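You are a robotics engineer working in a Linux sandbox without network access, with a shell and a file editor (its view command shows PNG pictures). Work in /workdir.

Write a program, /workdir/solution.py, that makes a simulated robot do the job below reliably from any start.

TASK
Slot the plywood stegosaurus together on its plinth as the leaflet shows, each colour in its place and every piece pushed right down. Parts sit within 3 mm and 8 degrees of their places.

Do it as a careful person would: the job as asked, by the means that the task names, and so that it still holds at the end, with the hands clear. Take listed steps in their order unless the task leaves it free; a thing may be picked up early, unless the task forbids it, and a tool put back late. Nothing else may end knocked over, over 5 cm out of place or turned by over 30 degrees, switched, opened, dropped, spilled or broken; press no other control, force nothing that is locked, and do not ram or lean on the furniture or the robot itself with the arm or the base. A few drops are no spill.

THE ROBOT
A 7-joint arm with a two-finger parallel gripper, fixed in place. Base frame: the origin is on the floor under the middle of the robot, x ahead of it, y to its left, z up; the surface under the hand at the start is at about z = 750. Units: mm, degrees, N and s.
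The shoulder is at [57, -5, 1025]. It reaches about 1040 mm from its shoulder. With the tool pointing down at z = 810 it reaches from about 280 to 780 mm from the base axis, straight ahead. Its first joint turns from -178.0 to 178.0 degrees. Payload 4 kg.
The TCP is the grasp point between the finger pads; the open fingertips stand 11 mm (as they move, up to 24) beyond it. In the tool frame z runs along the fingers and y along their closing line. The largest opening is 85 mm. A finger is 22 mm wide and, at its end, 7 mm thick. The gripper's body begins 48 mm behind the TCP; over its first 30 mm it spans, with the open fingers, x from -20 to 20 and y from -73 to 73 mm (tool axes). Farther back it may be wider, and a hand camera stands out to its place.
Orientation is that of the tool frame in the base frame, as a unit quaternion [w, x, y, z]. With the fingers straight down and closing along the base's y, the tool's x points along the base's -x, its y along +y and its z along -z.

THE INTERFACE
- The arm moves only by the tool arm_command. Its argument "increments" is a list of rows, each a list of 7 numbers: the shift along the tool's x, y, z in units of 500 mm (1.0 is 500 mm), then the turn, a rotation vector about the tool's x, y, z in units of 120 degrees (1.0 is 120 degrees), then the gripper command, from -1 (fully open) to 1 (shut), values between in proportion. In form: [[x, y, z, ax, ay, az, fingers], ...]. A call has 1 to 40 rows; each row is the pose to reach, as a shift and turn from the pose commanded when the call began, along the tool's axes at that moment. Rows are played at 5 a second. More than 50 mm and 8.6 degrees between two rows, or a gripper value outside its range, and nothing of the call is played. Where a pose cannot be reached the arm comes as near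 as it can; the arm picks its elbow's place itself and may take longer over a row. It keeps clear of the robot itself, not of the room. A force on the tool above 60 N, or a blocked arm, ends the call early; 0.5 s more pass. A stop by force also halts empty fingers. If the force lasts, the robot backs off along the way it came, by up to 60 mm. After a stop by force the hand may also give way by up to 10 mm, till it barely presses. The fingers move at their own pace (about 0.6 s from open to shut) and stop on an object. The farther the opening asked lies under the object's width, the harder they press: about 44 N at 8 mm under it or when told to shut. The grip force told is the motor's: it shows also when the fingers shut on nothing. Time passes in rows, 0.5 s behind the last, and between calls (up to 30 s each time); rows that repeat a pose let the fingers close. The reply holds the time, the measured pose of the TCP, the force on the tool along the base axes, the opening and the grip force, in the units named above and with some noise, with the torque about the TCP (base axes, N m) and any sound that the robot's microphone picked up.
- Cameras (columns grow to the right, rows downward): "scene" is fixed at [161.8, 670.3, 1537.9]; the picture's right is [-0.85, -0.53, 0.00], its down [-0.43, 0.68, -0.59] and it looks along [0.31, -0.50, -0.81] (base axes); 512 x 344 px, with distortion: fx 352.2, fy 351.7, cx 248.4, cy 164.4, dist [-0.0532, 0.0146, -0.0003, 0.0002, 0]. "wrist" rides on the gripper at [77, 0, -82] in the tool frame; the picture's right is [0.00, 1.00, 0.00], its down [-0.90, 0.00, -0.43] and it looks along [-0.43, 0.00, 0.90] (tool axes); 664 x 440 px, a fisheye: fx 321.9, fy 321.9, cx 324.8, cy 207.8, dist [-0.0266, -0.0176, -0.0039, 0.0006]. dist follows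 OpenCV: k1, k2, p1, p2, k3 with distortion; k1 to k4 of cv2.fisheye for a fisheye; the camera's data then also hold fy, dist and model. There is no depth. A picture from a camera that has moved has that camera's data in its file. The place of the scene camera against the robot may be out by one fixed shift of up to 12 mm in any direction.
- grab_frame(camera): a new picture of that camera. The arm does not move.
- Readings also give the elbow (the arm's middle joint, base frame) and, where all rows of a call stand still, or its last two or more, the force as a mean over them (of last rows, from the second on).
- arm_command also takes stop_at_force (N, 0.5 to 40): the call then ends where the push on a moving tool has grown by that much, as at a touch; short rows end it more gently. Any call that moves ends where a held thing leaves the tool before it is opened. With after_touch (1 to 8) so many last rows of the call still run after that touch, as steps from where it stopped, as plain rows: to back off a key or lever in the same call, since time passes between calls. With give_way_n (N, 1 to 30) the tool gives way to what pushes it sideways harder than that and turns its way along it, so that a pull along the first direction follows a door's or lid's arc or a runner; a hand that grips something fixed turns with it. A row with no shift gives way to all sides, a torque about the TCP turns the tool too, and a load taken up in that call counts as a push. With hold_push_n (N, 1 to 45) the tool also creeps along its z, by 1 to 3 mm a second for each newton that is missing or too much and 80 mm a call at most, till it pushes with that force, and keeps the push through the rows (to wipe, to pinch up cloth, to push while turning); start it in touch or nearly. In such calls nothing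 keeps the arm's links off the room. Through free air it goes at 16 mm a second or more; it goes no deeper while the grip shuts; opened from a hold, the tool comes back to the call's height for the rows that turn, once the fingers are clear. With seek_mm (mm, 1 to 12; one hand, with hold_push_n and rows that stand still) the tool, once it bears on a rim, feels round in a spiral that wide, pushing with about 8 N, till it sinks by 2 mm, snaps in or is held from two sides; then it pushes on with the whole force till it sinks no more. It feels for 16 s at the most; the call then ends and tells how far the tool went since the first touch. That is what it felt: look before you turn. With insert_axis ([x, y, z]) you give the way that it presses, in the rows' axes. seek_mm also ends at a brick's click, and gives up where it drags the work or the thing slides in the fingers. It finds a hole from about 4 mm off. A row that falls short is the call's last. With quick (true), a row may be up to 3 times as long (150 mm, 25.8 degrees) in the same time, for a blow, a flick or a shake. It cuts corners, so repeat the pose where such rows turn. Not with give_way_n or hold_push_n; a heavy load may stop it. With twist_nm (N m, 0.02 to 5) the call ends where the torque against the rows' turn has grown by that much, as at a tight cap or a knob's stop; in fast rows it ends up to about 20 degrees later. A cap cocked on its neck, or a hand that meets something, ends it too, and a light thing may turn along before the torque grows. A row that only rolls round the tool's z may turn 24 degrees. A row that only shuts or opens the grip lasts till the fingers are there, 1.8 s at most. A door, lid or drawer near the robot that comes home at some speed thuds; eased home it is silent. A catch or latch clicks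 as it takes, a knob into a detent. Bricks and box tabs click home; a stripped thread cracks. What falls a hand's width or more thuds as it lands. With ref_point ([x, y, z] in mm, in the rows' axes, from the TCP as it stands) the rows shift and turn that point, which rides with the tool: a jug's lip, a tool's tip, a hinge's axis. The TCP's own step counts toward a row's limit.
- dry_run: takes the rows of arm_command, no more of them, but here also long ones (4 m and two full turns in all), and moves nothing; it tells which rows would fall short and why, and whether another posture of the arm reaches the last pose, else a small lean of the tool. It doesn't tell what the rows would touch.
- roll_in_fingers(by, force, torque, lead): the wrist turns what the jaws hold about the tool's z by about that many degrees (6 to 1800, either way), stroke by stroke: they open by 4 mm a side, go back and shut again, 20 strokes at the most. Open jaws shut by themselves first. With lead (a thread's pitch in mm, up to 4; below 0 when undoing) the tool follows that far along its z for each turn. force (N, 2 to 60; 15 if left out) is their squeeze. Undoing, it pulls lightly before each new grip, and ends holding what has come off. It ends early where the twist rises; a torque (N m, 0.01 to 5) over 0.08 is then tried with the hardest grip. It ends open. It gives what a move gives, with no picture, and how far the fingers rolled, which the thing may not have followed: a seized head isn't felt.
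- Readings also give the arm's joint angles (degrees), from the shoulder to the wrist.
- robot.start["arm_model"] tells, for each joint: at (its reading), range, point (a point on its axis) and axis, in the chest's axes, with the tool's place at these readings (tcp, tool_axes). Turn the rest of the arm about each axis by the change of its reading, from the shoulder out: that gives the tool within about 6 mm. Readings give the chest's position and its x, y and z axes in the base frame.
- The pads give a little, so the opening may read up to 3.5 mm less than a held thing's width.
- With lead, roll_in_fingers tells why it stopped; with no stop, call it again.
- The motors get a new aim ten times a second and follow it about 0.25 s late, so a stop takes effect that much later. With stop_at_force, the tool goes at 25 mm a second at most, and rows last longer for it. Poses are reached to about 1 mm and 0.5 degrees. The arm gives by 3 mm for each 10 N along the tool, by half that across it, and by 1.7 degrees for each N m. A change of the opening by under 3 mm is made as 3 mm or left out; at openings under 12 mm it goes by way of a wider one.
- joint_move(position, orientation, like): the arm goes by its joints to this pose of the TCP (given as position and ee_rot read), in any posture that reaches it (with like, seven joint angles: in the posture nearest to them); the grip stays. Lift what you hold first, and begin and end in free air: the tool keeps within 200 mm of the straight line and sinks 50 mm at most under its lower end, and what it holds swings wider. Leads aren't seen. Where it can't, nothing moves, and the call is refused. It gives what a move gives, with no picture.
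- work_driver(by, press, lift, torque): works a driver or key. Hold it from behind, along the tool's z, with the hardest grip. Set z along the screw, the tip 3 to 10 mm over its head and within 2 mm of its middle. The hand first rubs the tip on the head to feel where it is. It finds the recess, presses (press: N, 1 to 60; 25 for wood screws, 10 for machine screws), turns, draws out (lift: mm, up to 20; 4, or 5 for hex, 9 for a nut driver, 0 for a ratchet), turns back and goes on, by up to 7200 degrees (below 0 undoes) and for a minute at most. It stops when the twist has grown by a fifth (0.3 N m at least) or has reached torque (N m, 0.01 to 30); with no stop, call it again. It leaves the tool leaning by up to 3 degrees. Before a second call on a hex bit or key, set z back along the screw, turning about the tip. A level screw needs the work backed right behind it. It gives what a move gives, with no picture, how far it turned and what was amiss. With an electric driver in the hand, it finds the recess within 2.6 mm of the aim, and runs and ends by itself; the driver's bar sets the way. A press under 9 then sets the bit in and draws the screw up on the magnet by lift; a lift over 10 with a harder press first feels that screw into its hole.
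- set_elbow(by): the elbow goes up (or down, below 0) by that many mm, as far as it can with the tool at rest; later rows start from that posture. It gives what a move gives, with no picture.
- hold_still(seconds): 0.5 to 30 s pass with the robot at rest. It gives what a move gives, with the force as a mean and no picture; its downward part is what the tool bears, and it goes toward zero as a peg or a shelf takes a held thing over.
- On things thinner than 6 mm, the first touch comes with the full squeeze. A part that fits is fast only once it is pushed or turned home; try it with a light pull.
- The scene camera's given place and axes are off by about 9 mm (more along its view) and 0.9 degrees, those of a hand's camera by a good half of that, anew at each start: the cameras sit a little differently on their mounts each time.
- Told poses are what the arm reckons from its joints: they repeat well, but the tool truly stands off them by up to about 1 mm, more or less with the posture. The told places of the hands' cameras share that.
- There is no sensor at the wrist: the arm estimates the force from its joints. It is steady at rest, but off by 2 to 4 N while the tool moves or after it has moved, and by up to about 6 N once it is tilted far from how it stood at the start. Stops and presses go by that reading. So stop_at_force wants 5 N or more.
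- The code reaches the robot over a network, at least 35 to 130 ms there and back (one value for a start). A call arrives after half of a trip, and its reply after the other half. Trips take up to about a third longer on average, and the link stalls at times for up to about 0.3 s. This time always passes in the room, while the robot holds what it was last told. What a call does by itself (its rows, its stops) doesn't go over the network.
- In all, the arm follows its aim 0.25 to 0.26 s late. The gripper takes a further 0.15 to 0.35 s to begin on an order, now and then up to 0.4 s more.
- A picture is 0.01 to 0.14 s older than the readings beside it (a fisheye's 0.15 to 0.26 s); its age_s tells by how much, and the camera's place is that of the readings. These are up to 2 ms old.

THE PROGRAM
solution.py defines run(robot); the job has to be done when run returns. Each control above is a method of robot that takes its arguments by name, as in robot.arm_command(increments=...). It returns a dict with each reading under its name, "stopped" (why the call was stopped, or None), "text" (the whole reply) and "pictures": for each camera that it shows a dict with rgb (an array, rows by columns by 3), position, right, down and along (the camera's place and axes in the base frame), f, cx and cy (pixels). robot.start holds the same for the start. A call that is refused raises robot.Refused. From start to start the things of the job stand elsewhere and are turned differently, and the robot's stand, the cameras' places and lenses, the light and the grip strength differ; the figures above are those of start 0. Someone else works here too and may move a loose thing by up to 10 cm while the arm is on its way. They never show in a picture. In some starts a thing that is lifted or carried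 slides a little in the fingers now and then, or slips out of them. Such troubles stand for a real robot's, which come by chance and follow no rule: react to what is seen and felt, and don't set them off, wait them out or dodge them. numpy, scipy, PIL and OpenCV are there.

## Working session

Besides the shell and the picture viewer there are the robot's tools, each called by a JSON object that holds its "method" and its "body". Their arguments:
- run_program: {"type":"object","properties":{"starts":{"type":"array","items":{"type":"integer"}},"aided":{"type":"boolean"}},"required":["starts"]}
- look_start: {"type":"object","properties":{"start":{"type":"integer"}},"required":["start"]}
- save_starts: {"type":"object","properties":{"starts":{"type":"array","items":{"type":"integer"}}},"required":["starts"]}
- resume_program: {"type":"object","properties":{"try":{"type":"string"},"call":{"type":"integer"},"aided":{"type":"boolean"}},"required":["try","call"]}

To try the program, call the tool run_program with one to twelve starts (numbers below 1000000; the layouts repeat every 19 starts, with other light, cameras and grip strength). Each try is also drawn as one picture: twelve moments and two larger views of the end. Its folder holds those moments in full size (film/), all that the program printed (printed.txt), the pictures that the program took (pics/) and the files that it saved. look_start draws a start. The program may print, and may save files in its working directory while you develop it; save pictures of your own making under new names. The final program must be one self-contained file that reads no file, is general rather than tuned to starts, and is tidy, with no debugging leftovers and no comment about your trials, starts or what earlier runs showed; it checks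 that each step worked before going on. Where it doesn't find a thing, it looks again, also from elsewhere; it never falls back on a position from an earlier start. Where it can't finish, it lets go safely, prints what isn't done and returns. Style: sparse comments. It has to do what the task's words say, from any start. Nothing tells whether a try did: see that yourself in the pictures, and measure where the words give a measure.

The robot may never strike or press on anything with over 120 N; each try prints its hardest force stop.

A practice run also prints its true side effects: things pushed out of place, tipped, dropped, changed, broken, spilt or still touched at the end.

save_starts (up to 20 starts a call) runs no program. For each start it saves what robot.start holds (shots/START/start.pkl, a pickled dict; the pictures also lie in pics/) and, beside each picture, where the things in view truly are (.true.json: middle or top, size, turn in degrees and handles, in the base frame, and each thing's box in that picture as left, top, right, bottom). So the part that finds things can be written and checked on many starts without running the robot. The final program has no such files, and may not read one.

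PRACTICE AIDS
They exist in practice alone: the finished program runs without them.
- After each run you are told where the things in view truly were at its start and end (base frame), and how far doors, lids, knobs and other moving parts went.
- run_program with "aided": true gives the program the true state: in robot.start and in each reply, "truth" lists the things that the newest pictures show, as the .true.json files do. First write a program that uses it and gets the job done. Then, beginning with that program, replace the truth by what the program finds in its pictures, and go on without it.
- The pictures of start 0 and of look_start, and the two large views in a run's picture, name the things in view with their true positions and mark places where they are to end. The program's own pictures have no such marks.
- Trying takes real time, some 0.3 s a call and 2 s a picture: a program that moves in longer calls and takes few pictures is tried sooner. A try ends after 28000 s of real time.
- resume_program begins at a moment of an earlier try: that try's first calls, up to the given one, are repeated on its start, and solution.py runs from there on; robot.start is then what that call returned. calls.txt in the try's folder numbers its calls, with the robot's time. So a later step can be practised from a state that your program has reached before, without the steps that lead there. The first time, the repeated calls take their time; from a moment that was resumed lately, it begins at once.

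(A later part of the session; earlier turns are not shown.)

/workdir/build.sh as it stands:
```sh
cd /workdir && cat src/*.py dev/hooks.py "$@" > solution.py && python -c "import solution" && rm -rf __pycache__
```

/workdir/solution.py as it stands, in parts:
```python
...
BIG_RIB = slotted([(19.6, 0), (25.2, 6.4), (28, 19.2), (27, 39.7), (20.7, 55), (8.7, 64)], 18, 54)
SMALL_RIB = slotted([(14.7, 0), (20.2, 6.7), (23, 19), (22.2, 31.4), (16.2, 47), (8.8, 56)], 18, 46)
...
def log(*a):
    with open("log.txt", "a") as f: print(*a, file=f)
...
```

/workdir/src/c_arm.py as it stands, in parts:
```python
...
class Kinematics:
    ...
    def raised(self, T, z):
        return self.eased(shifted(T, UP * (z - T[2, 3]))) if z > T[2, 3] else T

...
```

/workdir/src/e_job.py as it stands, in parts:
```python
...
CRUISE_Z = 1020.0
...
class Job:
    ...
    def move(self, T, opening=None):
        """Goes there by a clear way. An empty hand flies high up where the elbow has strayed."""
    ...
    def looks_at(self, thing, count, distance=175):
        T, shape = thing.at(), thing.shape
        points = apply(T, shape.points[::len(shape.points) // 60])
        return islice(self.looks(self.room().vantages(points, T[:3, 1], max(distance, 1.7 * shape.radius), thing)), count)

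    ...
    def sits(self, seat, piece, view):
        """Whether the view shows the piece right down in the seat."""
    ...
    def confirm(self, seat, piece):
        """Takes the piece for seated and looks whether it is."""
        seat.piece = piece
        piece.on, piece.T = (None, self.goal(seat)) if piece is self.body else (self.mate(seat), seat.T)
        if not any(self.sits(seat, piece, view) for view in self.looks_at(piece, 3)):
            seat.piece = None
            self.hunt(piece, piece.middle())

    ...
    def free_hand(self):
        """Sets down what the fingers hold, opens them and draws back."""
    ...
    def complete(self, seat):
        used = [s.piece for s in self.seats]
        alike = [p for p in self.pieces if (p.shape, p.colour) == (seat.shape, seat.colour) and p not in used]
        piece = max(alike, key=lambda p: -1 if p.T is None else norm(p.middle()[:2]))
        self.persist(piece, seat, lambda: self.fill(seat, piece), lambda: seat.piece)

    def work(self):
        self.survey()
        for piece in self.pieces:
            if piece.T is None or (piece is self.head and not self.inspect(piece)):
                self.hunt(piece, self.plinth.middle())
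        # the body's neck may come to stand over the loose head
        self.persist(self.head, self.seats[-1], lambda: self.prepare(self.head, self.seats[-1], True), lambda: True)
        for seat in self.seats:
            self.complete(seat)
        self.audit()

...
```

```bash
cd /workdir && cat src/b_see.py
```

```text
# ---------------------------------------------------------------- things

HAND = "hand"
CAMERA_PLACE = np.array([77.0, 0.0, -82.0])


class Thing:
    """T is its pose on what it rides on: the hand, another thing or nothing."""

    def __init__(self, name, shape, colour, T=None):
        self.name, self.shape, self.colour, self.T, self.on = name, shape, colour, T, None

    def at(self, view=None):
        if self.on is None:
            return self.T
        return (view.tool if self.on is HAND else self.on.at(view)) @ self.T

    def root(self):
        return self.on.root() if isinstance(self.on, Thing) else self

    def middle(self):
        return apply(self.at(), self.shape.middle)


def unblocked(points, eye, things, view=None):
    ray = (eye - points) / norm(eye - points)[:, None]
    seen = np.ones(len(points), bool)
    for thing in things:
        T = thing.at(view)
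        near = seen & (norm(np.cross(apply(T, thing.shape.middle) - points, ray)) < thing.shape.radius)
        if near.any():
            seen[near] = ~thing.shape.blocks(apply(inv(T), points[near]), apply(inv(T), eye))
    return seen


def fingertip(opening):
    """How far the fingertips stand beyond the TCP."""
    return np.sqrt(57.15 ** 2 - (opening / 2 - 6) ** 2) - 32.9


def hand_boxes(opening):
    """Low and high corners in the tool frame: first the fingers, then the palm, then camera and wrist."""
    opening = min(opening, 85)
    tip, y = fingertip(opening), opening / 2
    finger = [((-11, y, tip - 38), (11, y + 7.5, tip)), ((-9, y, tip - 40), (9, y + 14, tip - 12)),
              ((-14, y, tip - 50), (14, y + 24, tip - 30)), ((-20, y * 0.6, -80), (20, y + 33, tip - 44)),
              ((-20, 0, -100), (20, 73, -46))]
    other = [((a[0], -b[1], a[2]), (b[0], -a[1], b[2])) for a, b in finger]
    rest = [((-38, -45, -150), (38, 45, -72)), ((35, -40, -125), (118, 40, -66)), ((-48, -48, -340), (88, 48, -140))]
    return np.array([b for pair in zip(finger, other) for b in pair] + rest, float)


# ---------------------------------------------------------------- seeing

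# hue, its tolerance, least and most saturation, once the board is made grey
COLOURS = {
    "red": (4, 10, 0.55, 2), "orange": (24, 10, 0.62, 2), "yellow": (51, 13, 0.58, 2),
    "green": (126, 20, 0.40, 2), "teal": (181, 16, 0.42, 2), "blue": (220, 15, 0.45, 2),
    "purple": (266, 18, 0.33, 2), "pink": (331, 15, 0.27, 2), "wood": (39, 19, 0.29, 0.72),
    "white": (0, 999, -1, 0.2), "paper": (0, 999, -1, 0.14), "any": (0, 999, 0.38, 2),
}


def ramp(x):
    return np.clip(x + 0.5, 0, 1)


def likeness(rgb, colour):
    """How well balanced pixels (the board is 1, 1, 1) match a colour, from 0 to 1."""
    hue, width, low, high = COLOURS[colour]
    h, s, v = np.moveaxis(cv2.cvtColor(np.maximum(rgb, 0) / 4, cv2.COLOR_RGB2HSV), -1, 0)
    away = np.abs((h - hue + 180) % 360 - 180)
    if colour == "white":
        around = cv2.medianBlur(np.clip(v * 500, 1, 255).astype(np.uint8), 41) / 500
        bright = ramp((v / around - 1.11) / 0.1)
    else:
        bright = ramp((4 * v - (1.1 if colour == "paper" else 0.16)) / 0.1)
    return ramp((width - away) / (0.5 * width)) * ramp((s - low) / 0.12) * ramp((high - s) / 0.1) * bright


def sample(image, uv):
    flat = np.asarray(uv, np.float32).reshape(-1, 2)
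    count = len(flat)
    flat = np.resize(flat, (count // 512 + 1, 512, 2))
    got = cv2.remap(image, flat[..., 0].copy(), flat[..., 1].copy(), cv2.INTER_LINEAR)
    return got.reshape(-1, *image.shape[2:])[:count].reshape(*np.shape(uv)[:-1], *image.shape[2:])


class Camera:
    """mount is how the hand camera sits off its told place, tint the colour that it gives the board."""

    def __init__(self):
        self.mount, self.tint = np.eye(4), None

    def balanced(self, rgb):
        pixels = rgb[::3, ::3].reshape(-1, 3)
        pixels = pixels[(pixels.max(1) < 240) & (pixels.min(1) > 70)]
        grey = self.tint
        if grey is None:
            middle = cv2.blur(rgb, (5, 5))[10:-140:8, 120:-120:8].reshape(-1, 3) + 1
            shares = middle / middle.sum(1)[:, None]
            alike = (norm(shares - shares[::10, None]) < 0.012).sum(1)
            grey = middle[::10][alike.argmax()]
        for _ in range(2):
            share = pixels / grey
            plain = pixels[share.min(1) > 0.91 * share.max(1)]
            if len(plain) > 100:
                grey = np.median(plain, axis=0)
        if self.tint is None:
            self.tint = grey
        return rgb / grey


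class View:
    """A picture of the hand camera; error is how the arm stood off its reading."""

    def __init__(self, picture, camera, tool, opening):
        self.picture, self.mount, self.tool, self.opening = picture, camera.mount, tool, opening
        axes = np.array([picture["right"], picture["down"], picture["along"]], float).T
        self.told = pose(picture["position"], Rotation.from_matrix(axes).as_matrix())
        self.error = np.zeros(6)
        rgb = np.asarray(picture["rgb"], np.float32)
        self.size = np.array(rgb.shape[1::-1])
        self.rgb = camera.balanced(rgb)
        self.hand = np.zeros(rgb.shape[:2], np.uint8)
        for low, high in hand_boxes(opening)[:-2]:
            self.paint(self.hand, apply(tool, low + (high - low) * LATTICE))
        self.hand = cv2.dilate(self.hand, np.ones((5, 5), np.uint8))

    def frame(self):
        T = self.told @ self.mount
        return pose(T[:3, 3] + self.error[:3], turn(*self.error[3:]) @ T[:3, :3])

    def project(self, points):
        p, k = self.picture, self.picture["dist"]
        q = apply(inv(self.frame()), points)
        r = np.hypot(q[..., 0], q[..., 1]) + 1e-9
        t = np.minimum(np.arctan2(r, q[..., 2]), 1.3)
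        d = t * np.polyval([k[3], k[2], k[1], k[0], 1], t * t)
        return q[..., :2] * (d / r)[..., None] * [p["f"], p["fy"]] + [p["cx"], p["cy"]]

    def shows(self, uv, margin=4):
        inside = ((uv > margin) & (uv < self.size - margin)).all(-1)
        return inside & (norm(uv - [self.picture["cx"], self.picture["cy"]]) < self.size[0] * 0.49 - margin)

    def paint(self, mask, points):
        cv2.fillConvexPoly(mask, cv2.convexHull(self.project(points).round().astype(np.int32)), 1)

    def unhidden(self, points, things):
        eye = self.frame()[:3, 3]
        seen = unblocked(points, eye, things, self)
        local, lens = apply(inv(self.tool), points), apply(inv(self.tool), eye)
        for low, high in hand_boxes(self.opening)[:-2]:
            enter, leave = crossing(local, lens - local, low - [1.2, 0, 0], high + [1.2, 0, 1])
            seen &= enter >= leave
        return seen


def visible_edges(view, thing, others):
    """Points on the edges that the view should show, with their outward normals in the picture."""
    shape, T = thing.shape, thing.at(view)
    ray = apply(inv(T), view.frame()[:3, 3]) - shape.points
    ray /= norm(ray)[:, None]
    c1, c2 = (ray * shape.face1).sum(1), (ray * shape.face2).sum(1)
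    bend = (shape.face1 * shape.face2).sum(1)
    outline = (c1 > 0) != (c2 > 0)
    keep = outline | ((c1 > 0) & ((bend < 0.97) | (bend > 0.9999)))
    out = (shape.face1 + shape.face2) / 2
    points = apply(T, shape.points)
    keep &= view.shows(view.project(points))
    if keep.any():
        keep[keep] = view.unhidden(apply(T, (shape.points + 0.25 * out + 0.1 * ray)[keep]),
                                   [thing] + [o for o in others if o is not thing])
    points, R = points[keep], T[:3, :3]
    uv = view.project(points)
    along = view.project(points + 0.1 * shape.along[keep] @ R.T) - uv
    across = along[:, ::-1] * [1, -1] / (norm(along)[:, None] + 1e-9)
    side = view.project(points + 0.1 * out[keep] @ R.T) - uv
    across *= np.where((across * side).sum(1) < 0, -1, 1)[:, None]
    weight = np.minimum(norm(along) / 0.2, 1)
    return np.flatnonzero(keep), uv, across, outline[keep], weight


def find_edges(view, thing, edges, reach):
    """Searches across each expected edge for the real one."""
    _, uv, across, outline, weight = edges
    k = np.arange(-reach - 2.5, reach + 2.6, 0.5)
    line = uv[:, None] + across[:, None] * k[:, None]
    along = across[:, None, ::-1] * [1, -1]
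    rgb = sum(sample(view.rgb, line + s * along) for s in (-0.8, 0, 0.8)) / 3
    slope = norm(rgb[:, 3:] - rgb[:, :-3])
    middle, before, after = slope[:, 3:-3], slope[:, 2:-4], slope[:, 4:-2]
    where = (k[3:] + k[:-3])[3:-3] / 2
    score = np.minimum(middle, 0.3) + 0.1 * middle
    if thing.colour != "white":
        own = likeness(rgb, thing.colour)
        inner, outer = own[:, :-9], own[:, 9:]
        if thing.colour == "wood":
            score = score * (0.1 + np.maximum(inner, outer))
        else:
            score = score * np.where(outline[:, None], inner * (1.25 - outer), inner * outer)
    score = score * (middle >= before) * (middle > after) * (middle > 0.05) * np.exp(-(where / reach) ** 2)
    rows, best = np.arange(len(uv)), score.argmax(1)
    a, b, c = before[rows, best], middle[rows, best], after[rows, best]
    found = where[best] + np.clip(0.25 * (a - c) / np.minimum(a - 2 * b + c, -1e-6), -0.25, 0.25)
    return uv + across * found[:, None], weight * np.minimum(score[rows, best] / 0.1, 1) * (score[rows, best] > 0.015)


BLUR = 0.5
MOUNT_PLAY = np.array([10, 10, 10, 1.0, 1.0, 1.0])
ARM_PLAY = np.array([0.25, 0.25, 0.25, 0.04, 0.04, 0.04])


def fit(views, plays, others, reaches=(6, 4, 2.5, 1.5), calibrate=False):
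    """Moves the things in plays, with all that sits on them, till their edges lie on those in the views."""
    roots = list(plays)
    members = [(i, t) for i, root in enumerate(roots)
               for t in [root] + [o for o in others if o is not root and o.colour and o.root() is root]]
    mount, first = views[0].mount, 6 * len(roots)
    spread = [plays[t] for t in roots] + ([MOUNT_PLAY] + [ARM_PLAY] * len(views)) * calibrate
    spread = np.maximum(np.concatenate(spread), 1e-3)
    moved = np.zeros(len(spread))
    if calibrate:
        moved[first:] = np.r_[offset(np.eye(4), mount), np.ravel([v.error for v in views])]
    for reach in reaches:
        matches = []
        for j, view in enumerate(views):
            for i, thing in members:
                edges = visible_edges(view, thing, others)
                if len(edges[0]) > 3:
                    local = apply(inv(roots[i].at(view)) @ thing.at(view), thing.shape.points[edges[0]])
                    matches.append((j, i, local, *edges[2:4], *find_edges(view, thing, edges, reach)))
        for _ in range(3):
            H, g = np.diag(spread ** -2), moved / spread ** 2
            for j, i, local, across, outline, target, weight in matches:
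                view, T = views[j], roots[i].at(views[j])
                points = apply(T, local)
                uv = view.project(points + 0.01 * np.eye(4, 3)[:, None])
                miss = ((uv[3] - target) * across).sum(1)
                pull = 100 * ((uv[:3] - uv[3]) * across).sum(2).T
                J = [pull @ T[:3, :3], np.radians(np.cross(local, pull @ T[:3, :3]))]
                columns = np.arange(6) + 6 * i
                if calibrate:
                    C = view.frame()
                    swing = -np.radians(np.cross(points - C[:3, 3], pull))
                    J += [-pull @ C[:3, :3], swing @ C[:3, :3], -pull, swing]
                    columns = np.r_[columns, np.arange(6) + first, np.arange(6) + first + 6 + 6 * j]
                J = np.hstack(J)
                w = weight / (1 + (miss / (0.3 * reach)) ** 2) / max(1.0, reach / 4) ** 2
                # blur makes a whole outline look a little wider or narrower, which says nothing of the pose
                W = np.vstack([J.T, miss]) * w
                swell = W @ outline
                normal = W @ np.c_[J, miss] - np.outer(swell, swell) / (w @ outline + BLUR ** -2)
                H[np.ix_(columns, columns)] += normal[:-1, :-1]
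                g[columns] += normal[:-1, -1]
            d = -np.linalg.solve(H, g)
            moved += d
            d = d.reshape(-1, 6)
            for root, change in zip(roots, d):
                root.T = root.T @ step(change)
            if calibrate:
                mount[:] = mount @ step(d[len(roots)])
                for view, change in zip(views, d[len(roots) + 1:]):
                    view.error += change


def agreement(views, things, others):
    """The share of the things' outlines that the views bear out."""
    good, total = 0.0, 2.0
    for view, thing in product(views, things):
        edges = visible_edges(view, thing, others)
        if len(edges[0]) > 3:
            target, weight = find_edges(view, thing, edges, 2)
            use = edges[4] * (edges[3] | (thing.colour == "wood"))
            met = (weight > 0) & (norm(target - edges[1]) < 1.1)
            inside = sample(view.rgb, edges[1] - 1.5 * edges[2])[None]
            covered = likeness(inside, "any")[0] * (1 - likeness(inside, thing.colour)[0] * (thing.colour != "white"))
            good += (use * met).sum()
            total += (use * np.maximum(met, 1 - 0.7 * covered)).sum()
    return good / total


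def unlike(a, b):
    change = np.log((a + 0.1) / (b + 0.1))
    light = change.mean(-1)
    return 2 * norm(change - light[..., None]) + 0.5 * np.abs(light)


def slide(first, view, piece, others):
    """How far the piece has slid down in the fingers since the first view, by the look of its narrow edge."""
    shape, grip, down = piece.shape, piece.T, -view.tool[2, :3]
    others = [t for t in others if t is not piece]
    across = np.outer([-0.5, 0, 0.5], [0, shape.half, 0])
    eye = apply(inv(first.tool @ grip), first.frame()[:3, 3])
    slant = ((eye - shape.band) * shape.band_out).sum(1) / norm(eye - shape.band)
    front = (slant > 0.05) & ~shape.blocks(shape.band + 0.2 * shape.band_out, eye)
    band, slant = (shape.band[front, None] + across).reshape(-1, 3), np.repeat(slant[front], 3)

    def seen(picture, by):
        points = apply(picture.tool @ shifted(grip, down * by), band)
        uv = picture.project(points)
        return uv, sample(picture.rgb, uv), picture.shows(uv) * picture.unhidden(points, others)

    _, before, shown = seen(first, 0)
    slides, costs = np.arange(-1, 26, 0.5), []
    for by in slides:
        uv, now, visible = seen(view, by)
        weight = slant * shown * visible + 1e-6
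        gain = np.average(before.mean(1), weights=weight) / np.average(now.mean(1), weights=weight)
        cost = np.average(np.clip(unlike(now * gain, before), 0.15, 0.8), weights=weight)
        for outward in (-1, 1):
            end = (outward * uv[1::3, 1]).argmax() * 3 + np.arange(3)
            inner, outer = (sample(view.rgb, uv[end] + [0, outward * d]) for d in (-1.5, 1.5))
            if visible[end].any():
                cost -= 0.1 * np.minimum(unlike(inner, outer), 1)[visible[end]].mean()
        costs.append(cost + 0.002 * min(abs(by), 8))
    return slides[np.argmin(costs)]


# ---------------------------------------------------------------- searching

AREA = np.array([[200.0, -400.0], [1000.0, 800.0]])
FREE_PLAY = np.full(6, 4.0)
WIDE = (8, 5, 3, 2, 1.5)


def sliding(T, shift=4.0, yaw=5.0):
    """The play, in its own axes, of a thing that rests on a level surface."""
    up = np.abs(T[2, :3])
    return np.r_[0.3 + shift * (1 - up), 0.3 + yaw * up]


class Evidence:
    """Tells for points in space how well all views bear out a colour there. The known things hide what is
    behind them; with on_top, the colour counts where it is seen on them."""

    def __init__(self, views, colour, known, on_top=False):
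        self.views, self.colour, self.maps = views, colour, []
        pale = colour in ("white", "paper")
        for view in views:
            hidden, taken = view.hand.copy(), view.hand.copy()
            for thing in known:
                for mask in [hidden] + [taken] * (pale or thing.colour == colour or not on_top):
                    view.paint(mask, apply(thing.at(view), thing.shape.points))
            own = likeness(view.rgb, colour)
            against = (1 - own) * (1 - 0.75 * likeness(view.rgb, "any")) * (0.4 if pale else 0.8)
            self.maps.append(np.dstack([own * (1 - taken), against * (1 - hidden)]).astype(np.float32))

    def at(self, points):
        """For each view, how much speaks for and against the colour at the points."""
        for view, image in zip(self.views, self.maps):
            uv = view.project(points)
            yield np.moveaxis(sample(image, uv), -1, 0) * view.shows(uv)

    def level(self, low, high, cell, z):
        x, y = np.meshgrid(np.arange(low[0], high[0], cell), np.arange(low[1], high[1], cell), indexing="ij")
        support, unopposed = 0.0, 1.0
        for own, against in self.at(np.dstack([x, y, np.full_like(x, z)])):
            support, unopposed = support + own, unopposed * (1 - against)
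        return np.minimum(support / min(len(self.views), 2), 1) * unopposed

    def patches(self, heights, cell=3.0):
        """Connected patches of the colour at these heights, as ground points."""
        filled = np.max([self.level(*AREA, cell, z) for z in heights], axis=0) > 0.4
        count, labels = cv2.connectedComponents(cv2.dilate(filled.astype(np.uint8), np.ones((3, 3), np.uint8)))
        patches = [AREA[0] + cell * np.argwhere(filled & (labels == i)) for i in range(1, count)]
        return [p for p in patches if len(p) > 5]

    def placings(self, shape, centre, slack):
        """Resting poses near the centre in which the colour fills the shape and stops at it, the best first."""
        cell, levels, found = 2.5, {}, []
        slack = int(slack / cell)
        half = int(shape.radius / cell) + slack + 5
        yaws = np.linspace(0, 360, int(1.2 * shape.radius), endpoint=False)
        shifts = np.mgrid[-slack:slack + 1, -slack:slack + 1].reshape(2, -1).T
        around = (shape.points + 6 * (shape.face1 + shape.face2))[::len(shape.points) // 60]
        for rest in rests(shape):
            inner = shape.inner
            if self.colour == "white":
                above = inner + 3.5 * rest[2, :3]
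                inner = inner[~shape.covers(above[:, ::2]) | (np.abs(above[:, 1]) > shape.half)]
            inner = inner[:70]
            points = apply(rest, np.vstack([inner, around]))
            weights = np.r_[np.full(len(inner), 1 / len(inner)), np.full(len(around), -0.7 / len(around))]
            rows = np.round((points[:, 2] - BOARD_Z - 3) / 4.5).astype(int)
            for row in set(rows) - set(levels):
                levels[row] = self.level(centre - half * cell, centre + (half + 0.5) * cell, cell,
                                         BOARD_Z + 3 + 4.5 * row)
            stack = np.array([levels[row] for row in rows], np.float32)
            scores = []
            for yaw in yaws:
                at = np.round(points @ turn(z=yaw)[:2].T / cell).astype(int)[:, None] + shifts + half
                scores.append(weights @ stack[np.arange(len(rows))[:, None], at[..., 0], at[..., 1]])
            scores = np.array(scores)
            for _ in range(2):
                i, j = np.unravel_index(scores.argmax(), scores.shape)
                found.append((scores[i, j], pose((*(centre + cell * shifts[j]), 0), turn(z=yaws[i])) @ rest))
                scores[np.cos(np.radians(yaws - yaws[i])) > 0.5] = -1
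        return sorted(found, key=lambda f: -f[0])

    def lumps(self, near, span, cell=4.0):
        """The middles of the largest lumps of the colour in the space about near."""
        low = np.r_[near[:2] - span, TABLE_Z + 2]
        filled = np.dstack([self.level(low, low + 2 * span, cell, z) for z in low[2] + cell * np.arange(42)]) > 0.5
        labels = ndimage.label(filled, np.ones((3, 3, 3)))[0]
        sizes = np.bincount(labels.ravel())[1:]
        return [low + cell * np.argwhere(labels == i + 1).mean(0) for i in np.argsort(-sizes)[:3] if sizes[i] > 8]

    def attitudes(self, shape, centre):
        """Poses, turned any way, in which the shape covers the most of the colour about the centre."""
        rays = np.array([view.frame()[:3, 3] - centre for view in self.views])
        rays /= norm(rays)[:, None]

        def cover(turns, places):
            R = turns.as_matrix()
            points = (shape.inner[:70] - shape.centre) @ R.transpose(0, 2, 1) + places[:, None]
            face = np.minimum(np.abs(rays @ R[:, :, 1].T), 1)
            area = face + 2 * shape.half / shape.radius * np.sqrt(1 - face ** 2)
            fill = np.array([(own - against - 0.1).mean(1) for own, against in self.at(points)])
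            return (area * fill).mean(0) - 0.02 * np.maximum(TABLE_Z - points[..., 2].min(1), 0)

        turns = Rotation.from_quat(RANDOM.normal(size=(4000, 4)))
        places = centre + RANDOM.normal(0, 0.06 * shape.radius, (4000, 3))
        kept = np.argsort(-cover(turns, places))[:48]
        for spread in np.geomspace(14, 1.5, 10):
            noise = RANDOM.normal(0, spread, (48 * 24, 6)) * (np.arange(48 * 24) % 24 > 0)[:, None]
            turns = Rotation.from_rotvec(noise[:, :3], degrees=True) * turns[np.repeat(kept, 24)]
            places = places[np.repeat(kept, 24)] + noise[:, 3:] * shape.radius / 150
            scores = cover(turns, places)
            kept = scores.reshape(48, 24).argmax(1) + 24 * np.arange(48)
        found = []
        for i in sorted(kept, key=lambda i: -scores[i]):
            T = pose(places[i], turns[i].as_matrix()) @ pose(-shape.centre)
            if scores[i] > 0.7 * scores.max() and all(norm(rotvec(inv(T) @ other)) > 15 for other in found):
                found.append(T)
        return found[:10]


def resting(shape, R, ground=BOARD_Z):
    """The pose in which the shape, so turned, lies on the ground with its middle over the origin."""
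    middle = R @ shape.middle
    return pose((-middle[0], -middle[1], ground - (shape.corners @ R[2]).min()), R)


def rests(shape):
    if shape is PLINTH:
        return [resting(shape, np.eye(3))]
    ways = [np.eye(3), turn(x=90)] + [turn(x=-90)] * (shape in (HEAD, BODY))
    ways += [turn(y=a) for a in (-90, 155, 180) if shape is HEAD]
    return [resting(shape, R, ground) for ground in (BOARD_Z, TABLE_Z) for R in ways]


def tried(views, thing, known, T, play):
    """The agreement and pose that a fit from T ends with."""
    trial = Thing(thing.name, thing.shape, thing.colour, T)
    fit(views, {trial: play}, known, WIDE)
    share = agreement(views, [trial], known)
    log("      trial", thing.name, round(share, 2), trial.middle(), trial.T[2, :3])
    return share, trial.T


def search(views, thing, known, near, span=0.0):
    """Looks for the thing at rest anywhere in the views, from near outward, then for it tilted or lodged
    within span of near; gives its pose or None."""
    shape, evidence = thing.shape, Evidence(views, thing.colour, known)
    upright = np.arange(31, 54, 5) if thing.colour == "white" else shape.high[2] * np.array([0.45, 0.6])
    spots, found = [], [(0.6, None)]
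    for heights in (BOARD_Z + upright, [TABLE_Z + 3, BOARD_Z + 3]):
        circles = [cv2.minEnclosingCircle(p.astype(np.float32)) for p in evidence.patches(heights)]
        circles = [c for c in circles if (0.8 if shape is PLINTH else 0.25) < c[1] / shape.radius < 2]
        spots += sorted(circles, key=lambda c: norm(c[0] - near[:2]))[:5]
    for centre, size in sorted(spots, key=lambda c: norm(c[0] - near[:2]) // 150):
        placings = evidence.placings(shape, np.array(centre), 16 + 0.4 * abs(size - shape.radius))
        found += [tried(views, thing, known, T, FREE_PLAY if shape is PLINTH else sliding(T))
                  for fill, T in placings[:10 if shape is HEAD else 4] if fill > max(0.2, 0.7 * placings[0][0])]
        if max(share for share, _ in found) > 0.72:
            break
    if span and max(share for share, _ in found) < 0.85:
        evidence = Evidence(views, thing.colour, known, on_top=True)
        for centre in evidence.lumps(near, span):
            for T in evidence.attitudes(shape, centre):
                share, T = tried(views, thing, known, T, 2 * FREE_PLAY)
                found.append((share - 0.05, T))
            if max(share for share, _ in found) > 0.72:
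                break
    return max(found, key=lambda f: f[0])[1]


def shift_mount(views, places):
    """The camera's shift on its mount that makes one thing's places, seen in several views, agree."""
    rows = [np.c_[np.eye(3, 2), -view.frame()[:3, :3]] for view in views]
    solved = np.linalg.lstsq(np.vstack(rows), np.ravel([T[:3, 3] - BOARD_Z * UP for T in places]), rcond=None)[0]
    views[0].mount[:] = views[0].mount @ pose(solved[2:])
    return pose((*solved[:2], BOARD_Z), turn(z=heading(places[0]) % 180))


def find_leaflet(views, plinth):
    """The leaflet leans back from the near edge of the white that it hides of the table."""
    for patch in sorted(Evidence(views, "paper", []).patches([TABLE_Z], 5.0), key=len, reverse=True):
        away = patch - plinth.T[:2, 3]
        away = away[away @ -plinth.T[:2, 1] > 135]
        if len(away) > 300:
            yaw = max(np.arange(0, 360), key=lambda a: np.percentile(away @ turn(z=a)[:2, 0], 0.5))
            near = np.percentile(away @ turn(z=yaw)[:2, 0], 0.5)
            T = pose((*plinth.T[:2, 3], TABLE_Z), turn(z=yaw)) @ pose((near - 5, 0, 0))
            return [Thing("leaflet", LEAFLET, None, T)]
    return []
```

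```bash
cd /workdir && cat dev/hooks.py dev/x_drop.py dev/t_case.py dev/ll.sh dev/tr.sh; ls runs; ls runs/013 | head -30
```

```text
import pickle, time
np.set_printoptions(suppress=True, linewidth=200, precision=2)
KNOWN = ["time_s","position","ee_rot","contact_force","torque","opening","finger_force","joint angles","elbow","chest position","chest axes","joints allow a turn about the tool's z of", "mean force"]
_n = [0, 0, None, None]
def log(*a):
    with open("log.txt", "a") as f: print(*a, file=f)
def note(arm, reply):
    _n[1] += 1
    log("    c%d" % (_n[1] - 1), arm.tool[:3, 3].round(1), arm.force, arm.opening, reply["time_s"], arm.joints[[2, 6]], [l for l in reply["text"].split("\n") if l.split(":")[0] not in KNOWN] or "")
def keep(view, arm, reply):
    _n[0] += 1; _n[1] += 1
    log("    view", _n[0], "c%d" % (_n[1] - 1), "cpu %.1f" % time.process_time())
    _n[2] = dict(pictures=dict(wrist=view.picture), tool=view.tool, opening=view.opening, mount=view.mount.copy(), tint=arm.camera.tint, truth=reply.get("truth"))
    _n[3] = view
    pickle.dump(_n[2], open(f"view{_n[0]}.pkl", "wb"))
def show(job):
    names = {id(v): k for k, v in globals().items() if isinstance(v, Shape)}
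    _n[2]["things"] = [(t.name, names[id(t.shape)], t.colour, t.at(_n[3]), t.on is HAND) for t in job.known()]
    pickle.dump(_n[2], open(f"view{_n[0]}.pkl", "wb"))


_drop = dict(rng=None, left=None)
DROPS = 3
_follow = Job.follow
def _dropping(self, T):
    arm = self.arm
    if _drop["rng"] is None:
        _drop["rng"] = np.random.default_rng(int(abs(arm.robot.start["position"][0] * 1000 + arm.robot.start["position"][1] * 10)) + 7)
        _drop["left"] = set(_drop["rng"].choice([0, 1, 3, 4, 5, 6, 7, 8, 9, 10, 11, 12], DROPS, replace=False))
    i = sum(bool(s.piece) for s in self.seats)
    if self.held and i in _drop["left"] and (self.held is not self.head or i == 12):
        _drop["left"].remove(i)
        ways = self.room().route(arm.aim, T, arm.opening, self.held)
        rows = [P for way in ways for P in paced(way, 30)]
        n = int(_drop["rng"].integers(1, len(rows)))
        arm.play(rows[:n])
        arm.fingers = 1 - 2 * (self.width + 8) / 85
        arm.play(rows[n:n + 1] * 3)
        arm.fingers = 1.0
        arm.play([arm.aim] * 3)
        log("DROP", self.held.name, n, len(rows), arm.tool[:3, 3])
        raise Trouble("dropped for practice")
    _follow(self, T)
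Job.follow = _dropping
from dev.t_plan import *
def job_from(run,n):
    v=V(run,n); job=Job(R); th=TH(v)
    job.plinth.T=th[0].T; job.fixtures=[t for t in th if not t.colour]
    for p in job.pieces:
        for t in th:
            if t.name==p.name:
                p.T=t.T
                if t.on is HAND: p.on=HAND; job.held=p
    job.board=job.plinth.T@pose((0,40,0))
    job.cleats=[Thing("cleat", CLEAT, None, job.plinth.T @ pose((x, y, 0))) for x in (-80, 80) for y in (-37, 37)]
    job.arm.tool=job.arm.aim=v.tool; job.arm.opening=v.opening
    return job,v
def named(job,name):
    i=[p.name for p in job.pieces].index(name); return job.pieces[i],job.seats[i]
def chain(job,piece,seat,T):
    room=job.room(piece); out=[]; t=time.time()
    for n in range(4):
        if job.seating(piece,T,seat)[0]<np.inf: out.append('OK'); break
        c,place,G,w=regrasp(piece.shape,T,room,room.free_spots(T[:3,3]),lambda P: job.seating(piece,P,seat)[0])
        if place is None: out.append('FAIL'); break
        try:
            L=Thing('l',piece.shape,None,inv(G)); L.on=HAND; room.route(backed(T@G,LIFT),shifted(place@G,HOVER*UP),w,L); r=''
        except Trouble: r=' NOROUTE'
        out.append('c%.1f w%.0f %.0f>%.0f %s%s'%(c,w,*np.degrees(np.arcsin([(T@G)[2,0],(place@G)[2,0]])),place[2,:3].round(1),r)); T=place
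        if 0.3<abs(T[2,1])<0.99: T=pose((*apply(T,piece.shape.middle)[:2],0),turn(z=heading(T)))@resting(piece.shape,turn(x=90))
    return out,'%.0fs'%(time.time()-t)
if __name__=='__main__':
    for run,n,name in (('013_start0',58,'orange rib'),('013_start9',46,'yellow rib'),('013_start9',70,'yellow rib'),('013_start11',92,'front blue plate'),('013_start12',39,'front legs'),('013_start13',152,'head'),('013_start2',24,'front legs'),('013_start2',59,'yellow rib')):
        job,v=job_from(run,n); piece,seat=named(job,name)
        if name=='front legs': seat=job.seats[1]
        print(run,name,*chain(job,piece,seat,piece.T),flush=True)
grep -vE "^    c[0-9]|^      trial" /workdir/runs/$1_start$2/log.txt | awk '/^    view/{v=$2; next} {print "v" v, $0}' | tr -s ' ' | cut -c1-${3:-150}
sh /workdir/dev/ll.sh $1 $2 | grep -E "DROP|TROUBLE|REGRASP|hunt|inspect|put down|skipped|STOP|AUDIT|tipped|left .*\((-|[0-9]\.|[1-9]|0, [^0]|0, 0\.)" | sed 's/array//g; s/([\[]/[/g; s/\])/]/g; s/-0\.\([], ]\)/0\1/g' | awk '{k=$2 $3 $4 $5 $6; if (c[k]++<2) print}' | cut -c1-${3:-125}
002_start4
003_start0
004_start0
005_start0
006_start0
007_start0
008_start0
009_start0
009_start1
009_start11
009_start12
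009_start13
009_start15
009_start17
009_start33
009_start4
009_start41
009_start60
009_start7
010_start0
011_start0
011_start1
011_start10
011_start11
011_start2
011_start3
011_start4
011_start5
011_start6
011_start7
011_start8
011_start9
012_start1
012_start4
013_start0
013_start11
013_start12
013_start13
013_start2
013_start4
013_start5
013_start9ls: cannot access 'runs/013': No such file or directory
```

```bash
cd /workdir && python - <<'EOF'
p='src/e_job.py'
s=open(p).read()
i=s.index("        for seat in self.seats:\n            self.complete(seat)\n        self.audit()")
s=s[:i]+'''        for _ in range(3):
            if self.left():
                for seat in self.left():
                    self.complete(seat)
                self.audit()

    def left(self):
        return [seat for seat in self.seats if not seat.piece]

    def audit(self):
        """Looks over the finished model for pieces that have shifted or come off since they were set."""
        views = list(self.looks_at(self.body, 3))
        for seat in self.seats:
            if not any(self.sits(seat, seat.piece, view) for view in views):
                log("AUDIT doubts", seat.name)
                if seat.mate == "body" and seat.shape not in (BIG_RIB, SMALL_RIB):
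                    self.confirm(seat, seat.piece)
                elif not any(self.sits(seat, seat.piece, view) for view in self.looks_at(seat.piece, 3)):
                    print(f"can't see that the {seat.name} is still right down")

    def withdraw(self):
        if self.arm.fingers == 1:
            self.free_hand()
        self.move(self.arm.kin.raised(self.arm.aim, CRUISE_Z), 85)


def run(robot):
    job = Job(robot)
    for stage in (job.work, job.withdraw):
        try:
            stage()
        except (Trouble, robot.Refused) as trouble:
            print(f"stopping: {trouble}")
            log("STOP", trouble)
    left = ", ".join(seat.name for seat in job.left())
    print(f"not done: {left}" if left else "all pieces are seated")
'''
open(p,'w').write(s)
EOF
sh build.sh && wc -l solution.py
```

```text
1531 solution.py
```

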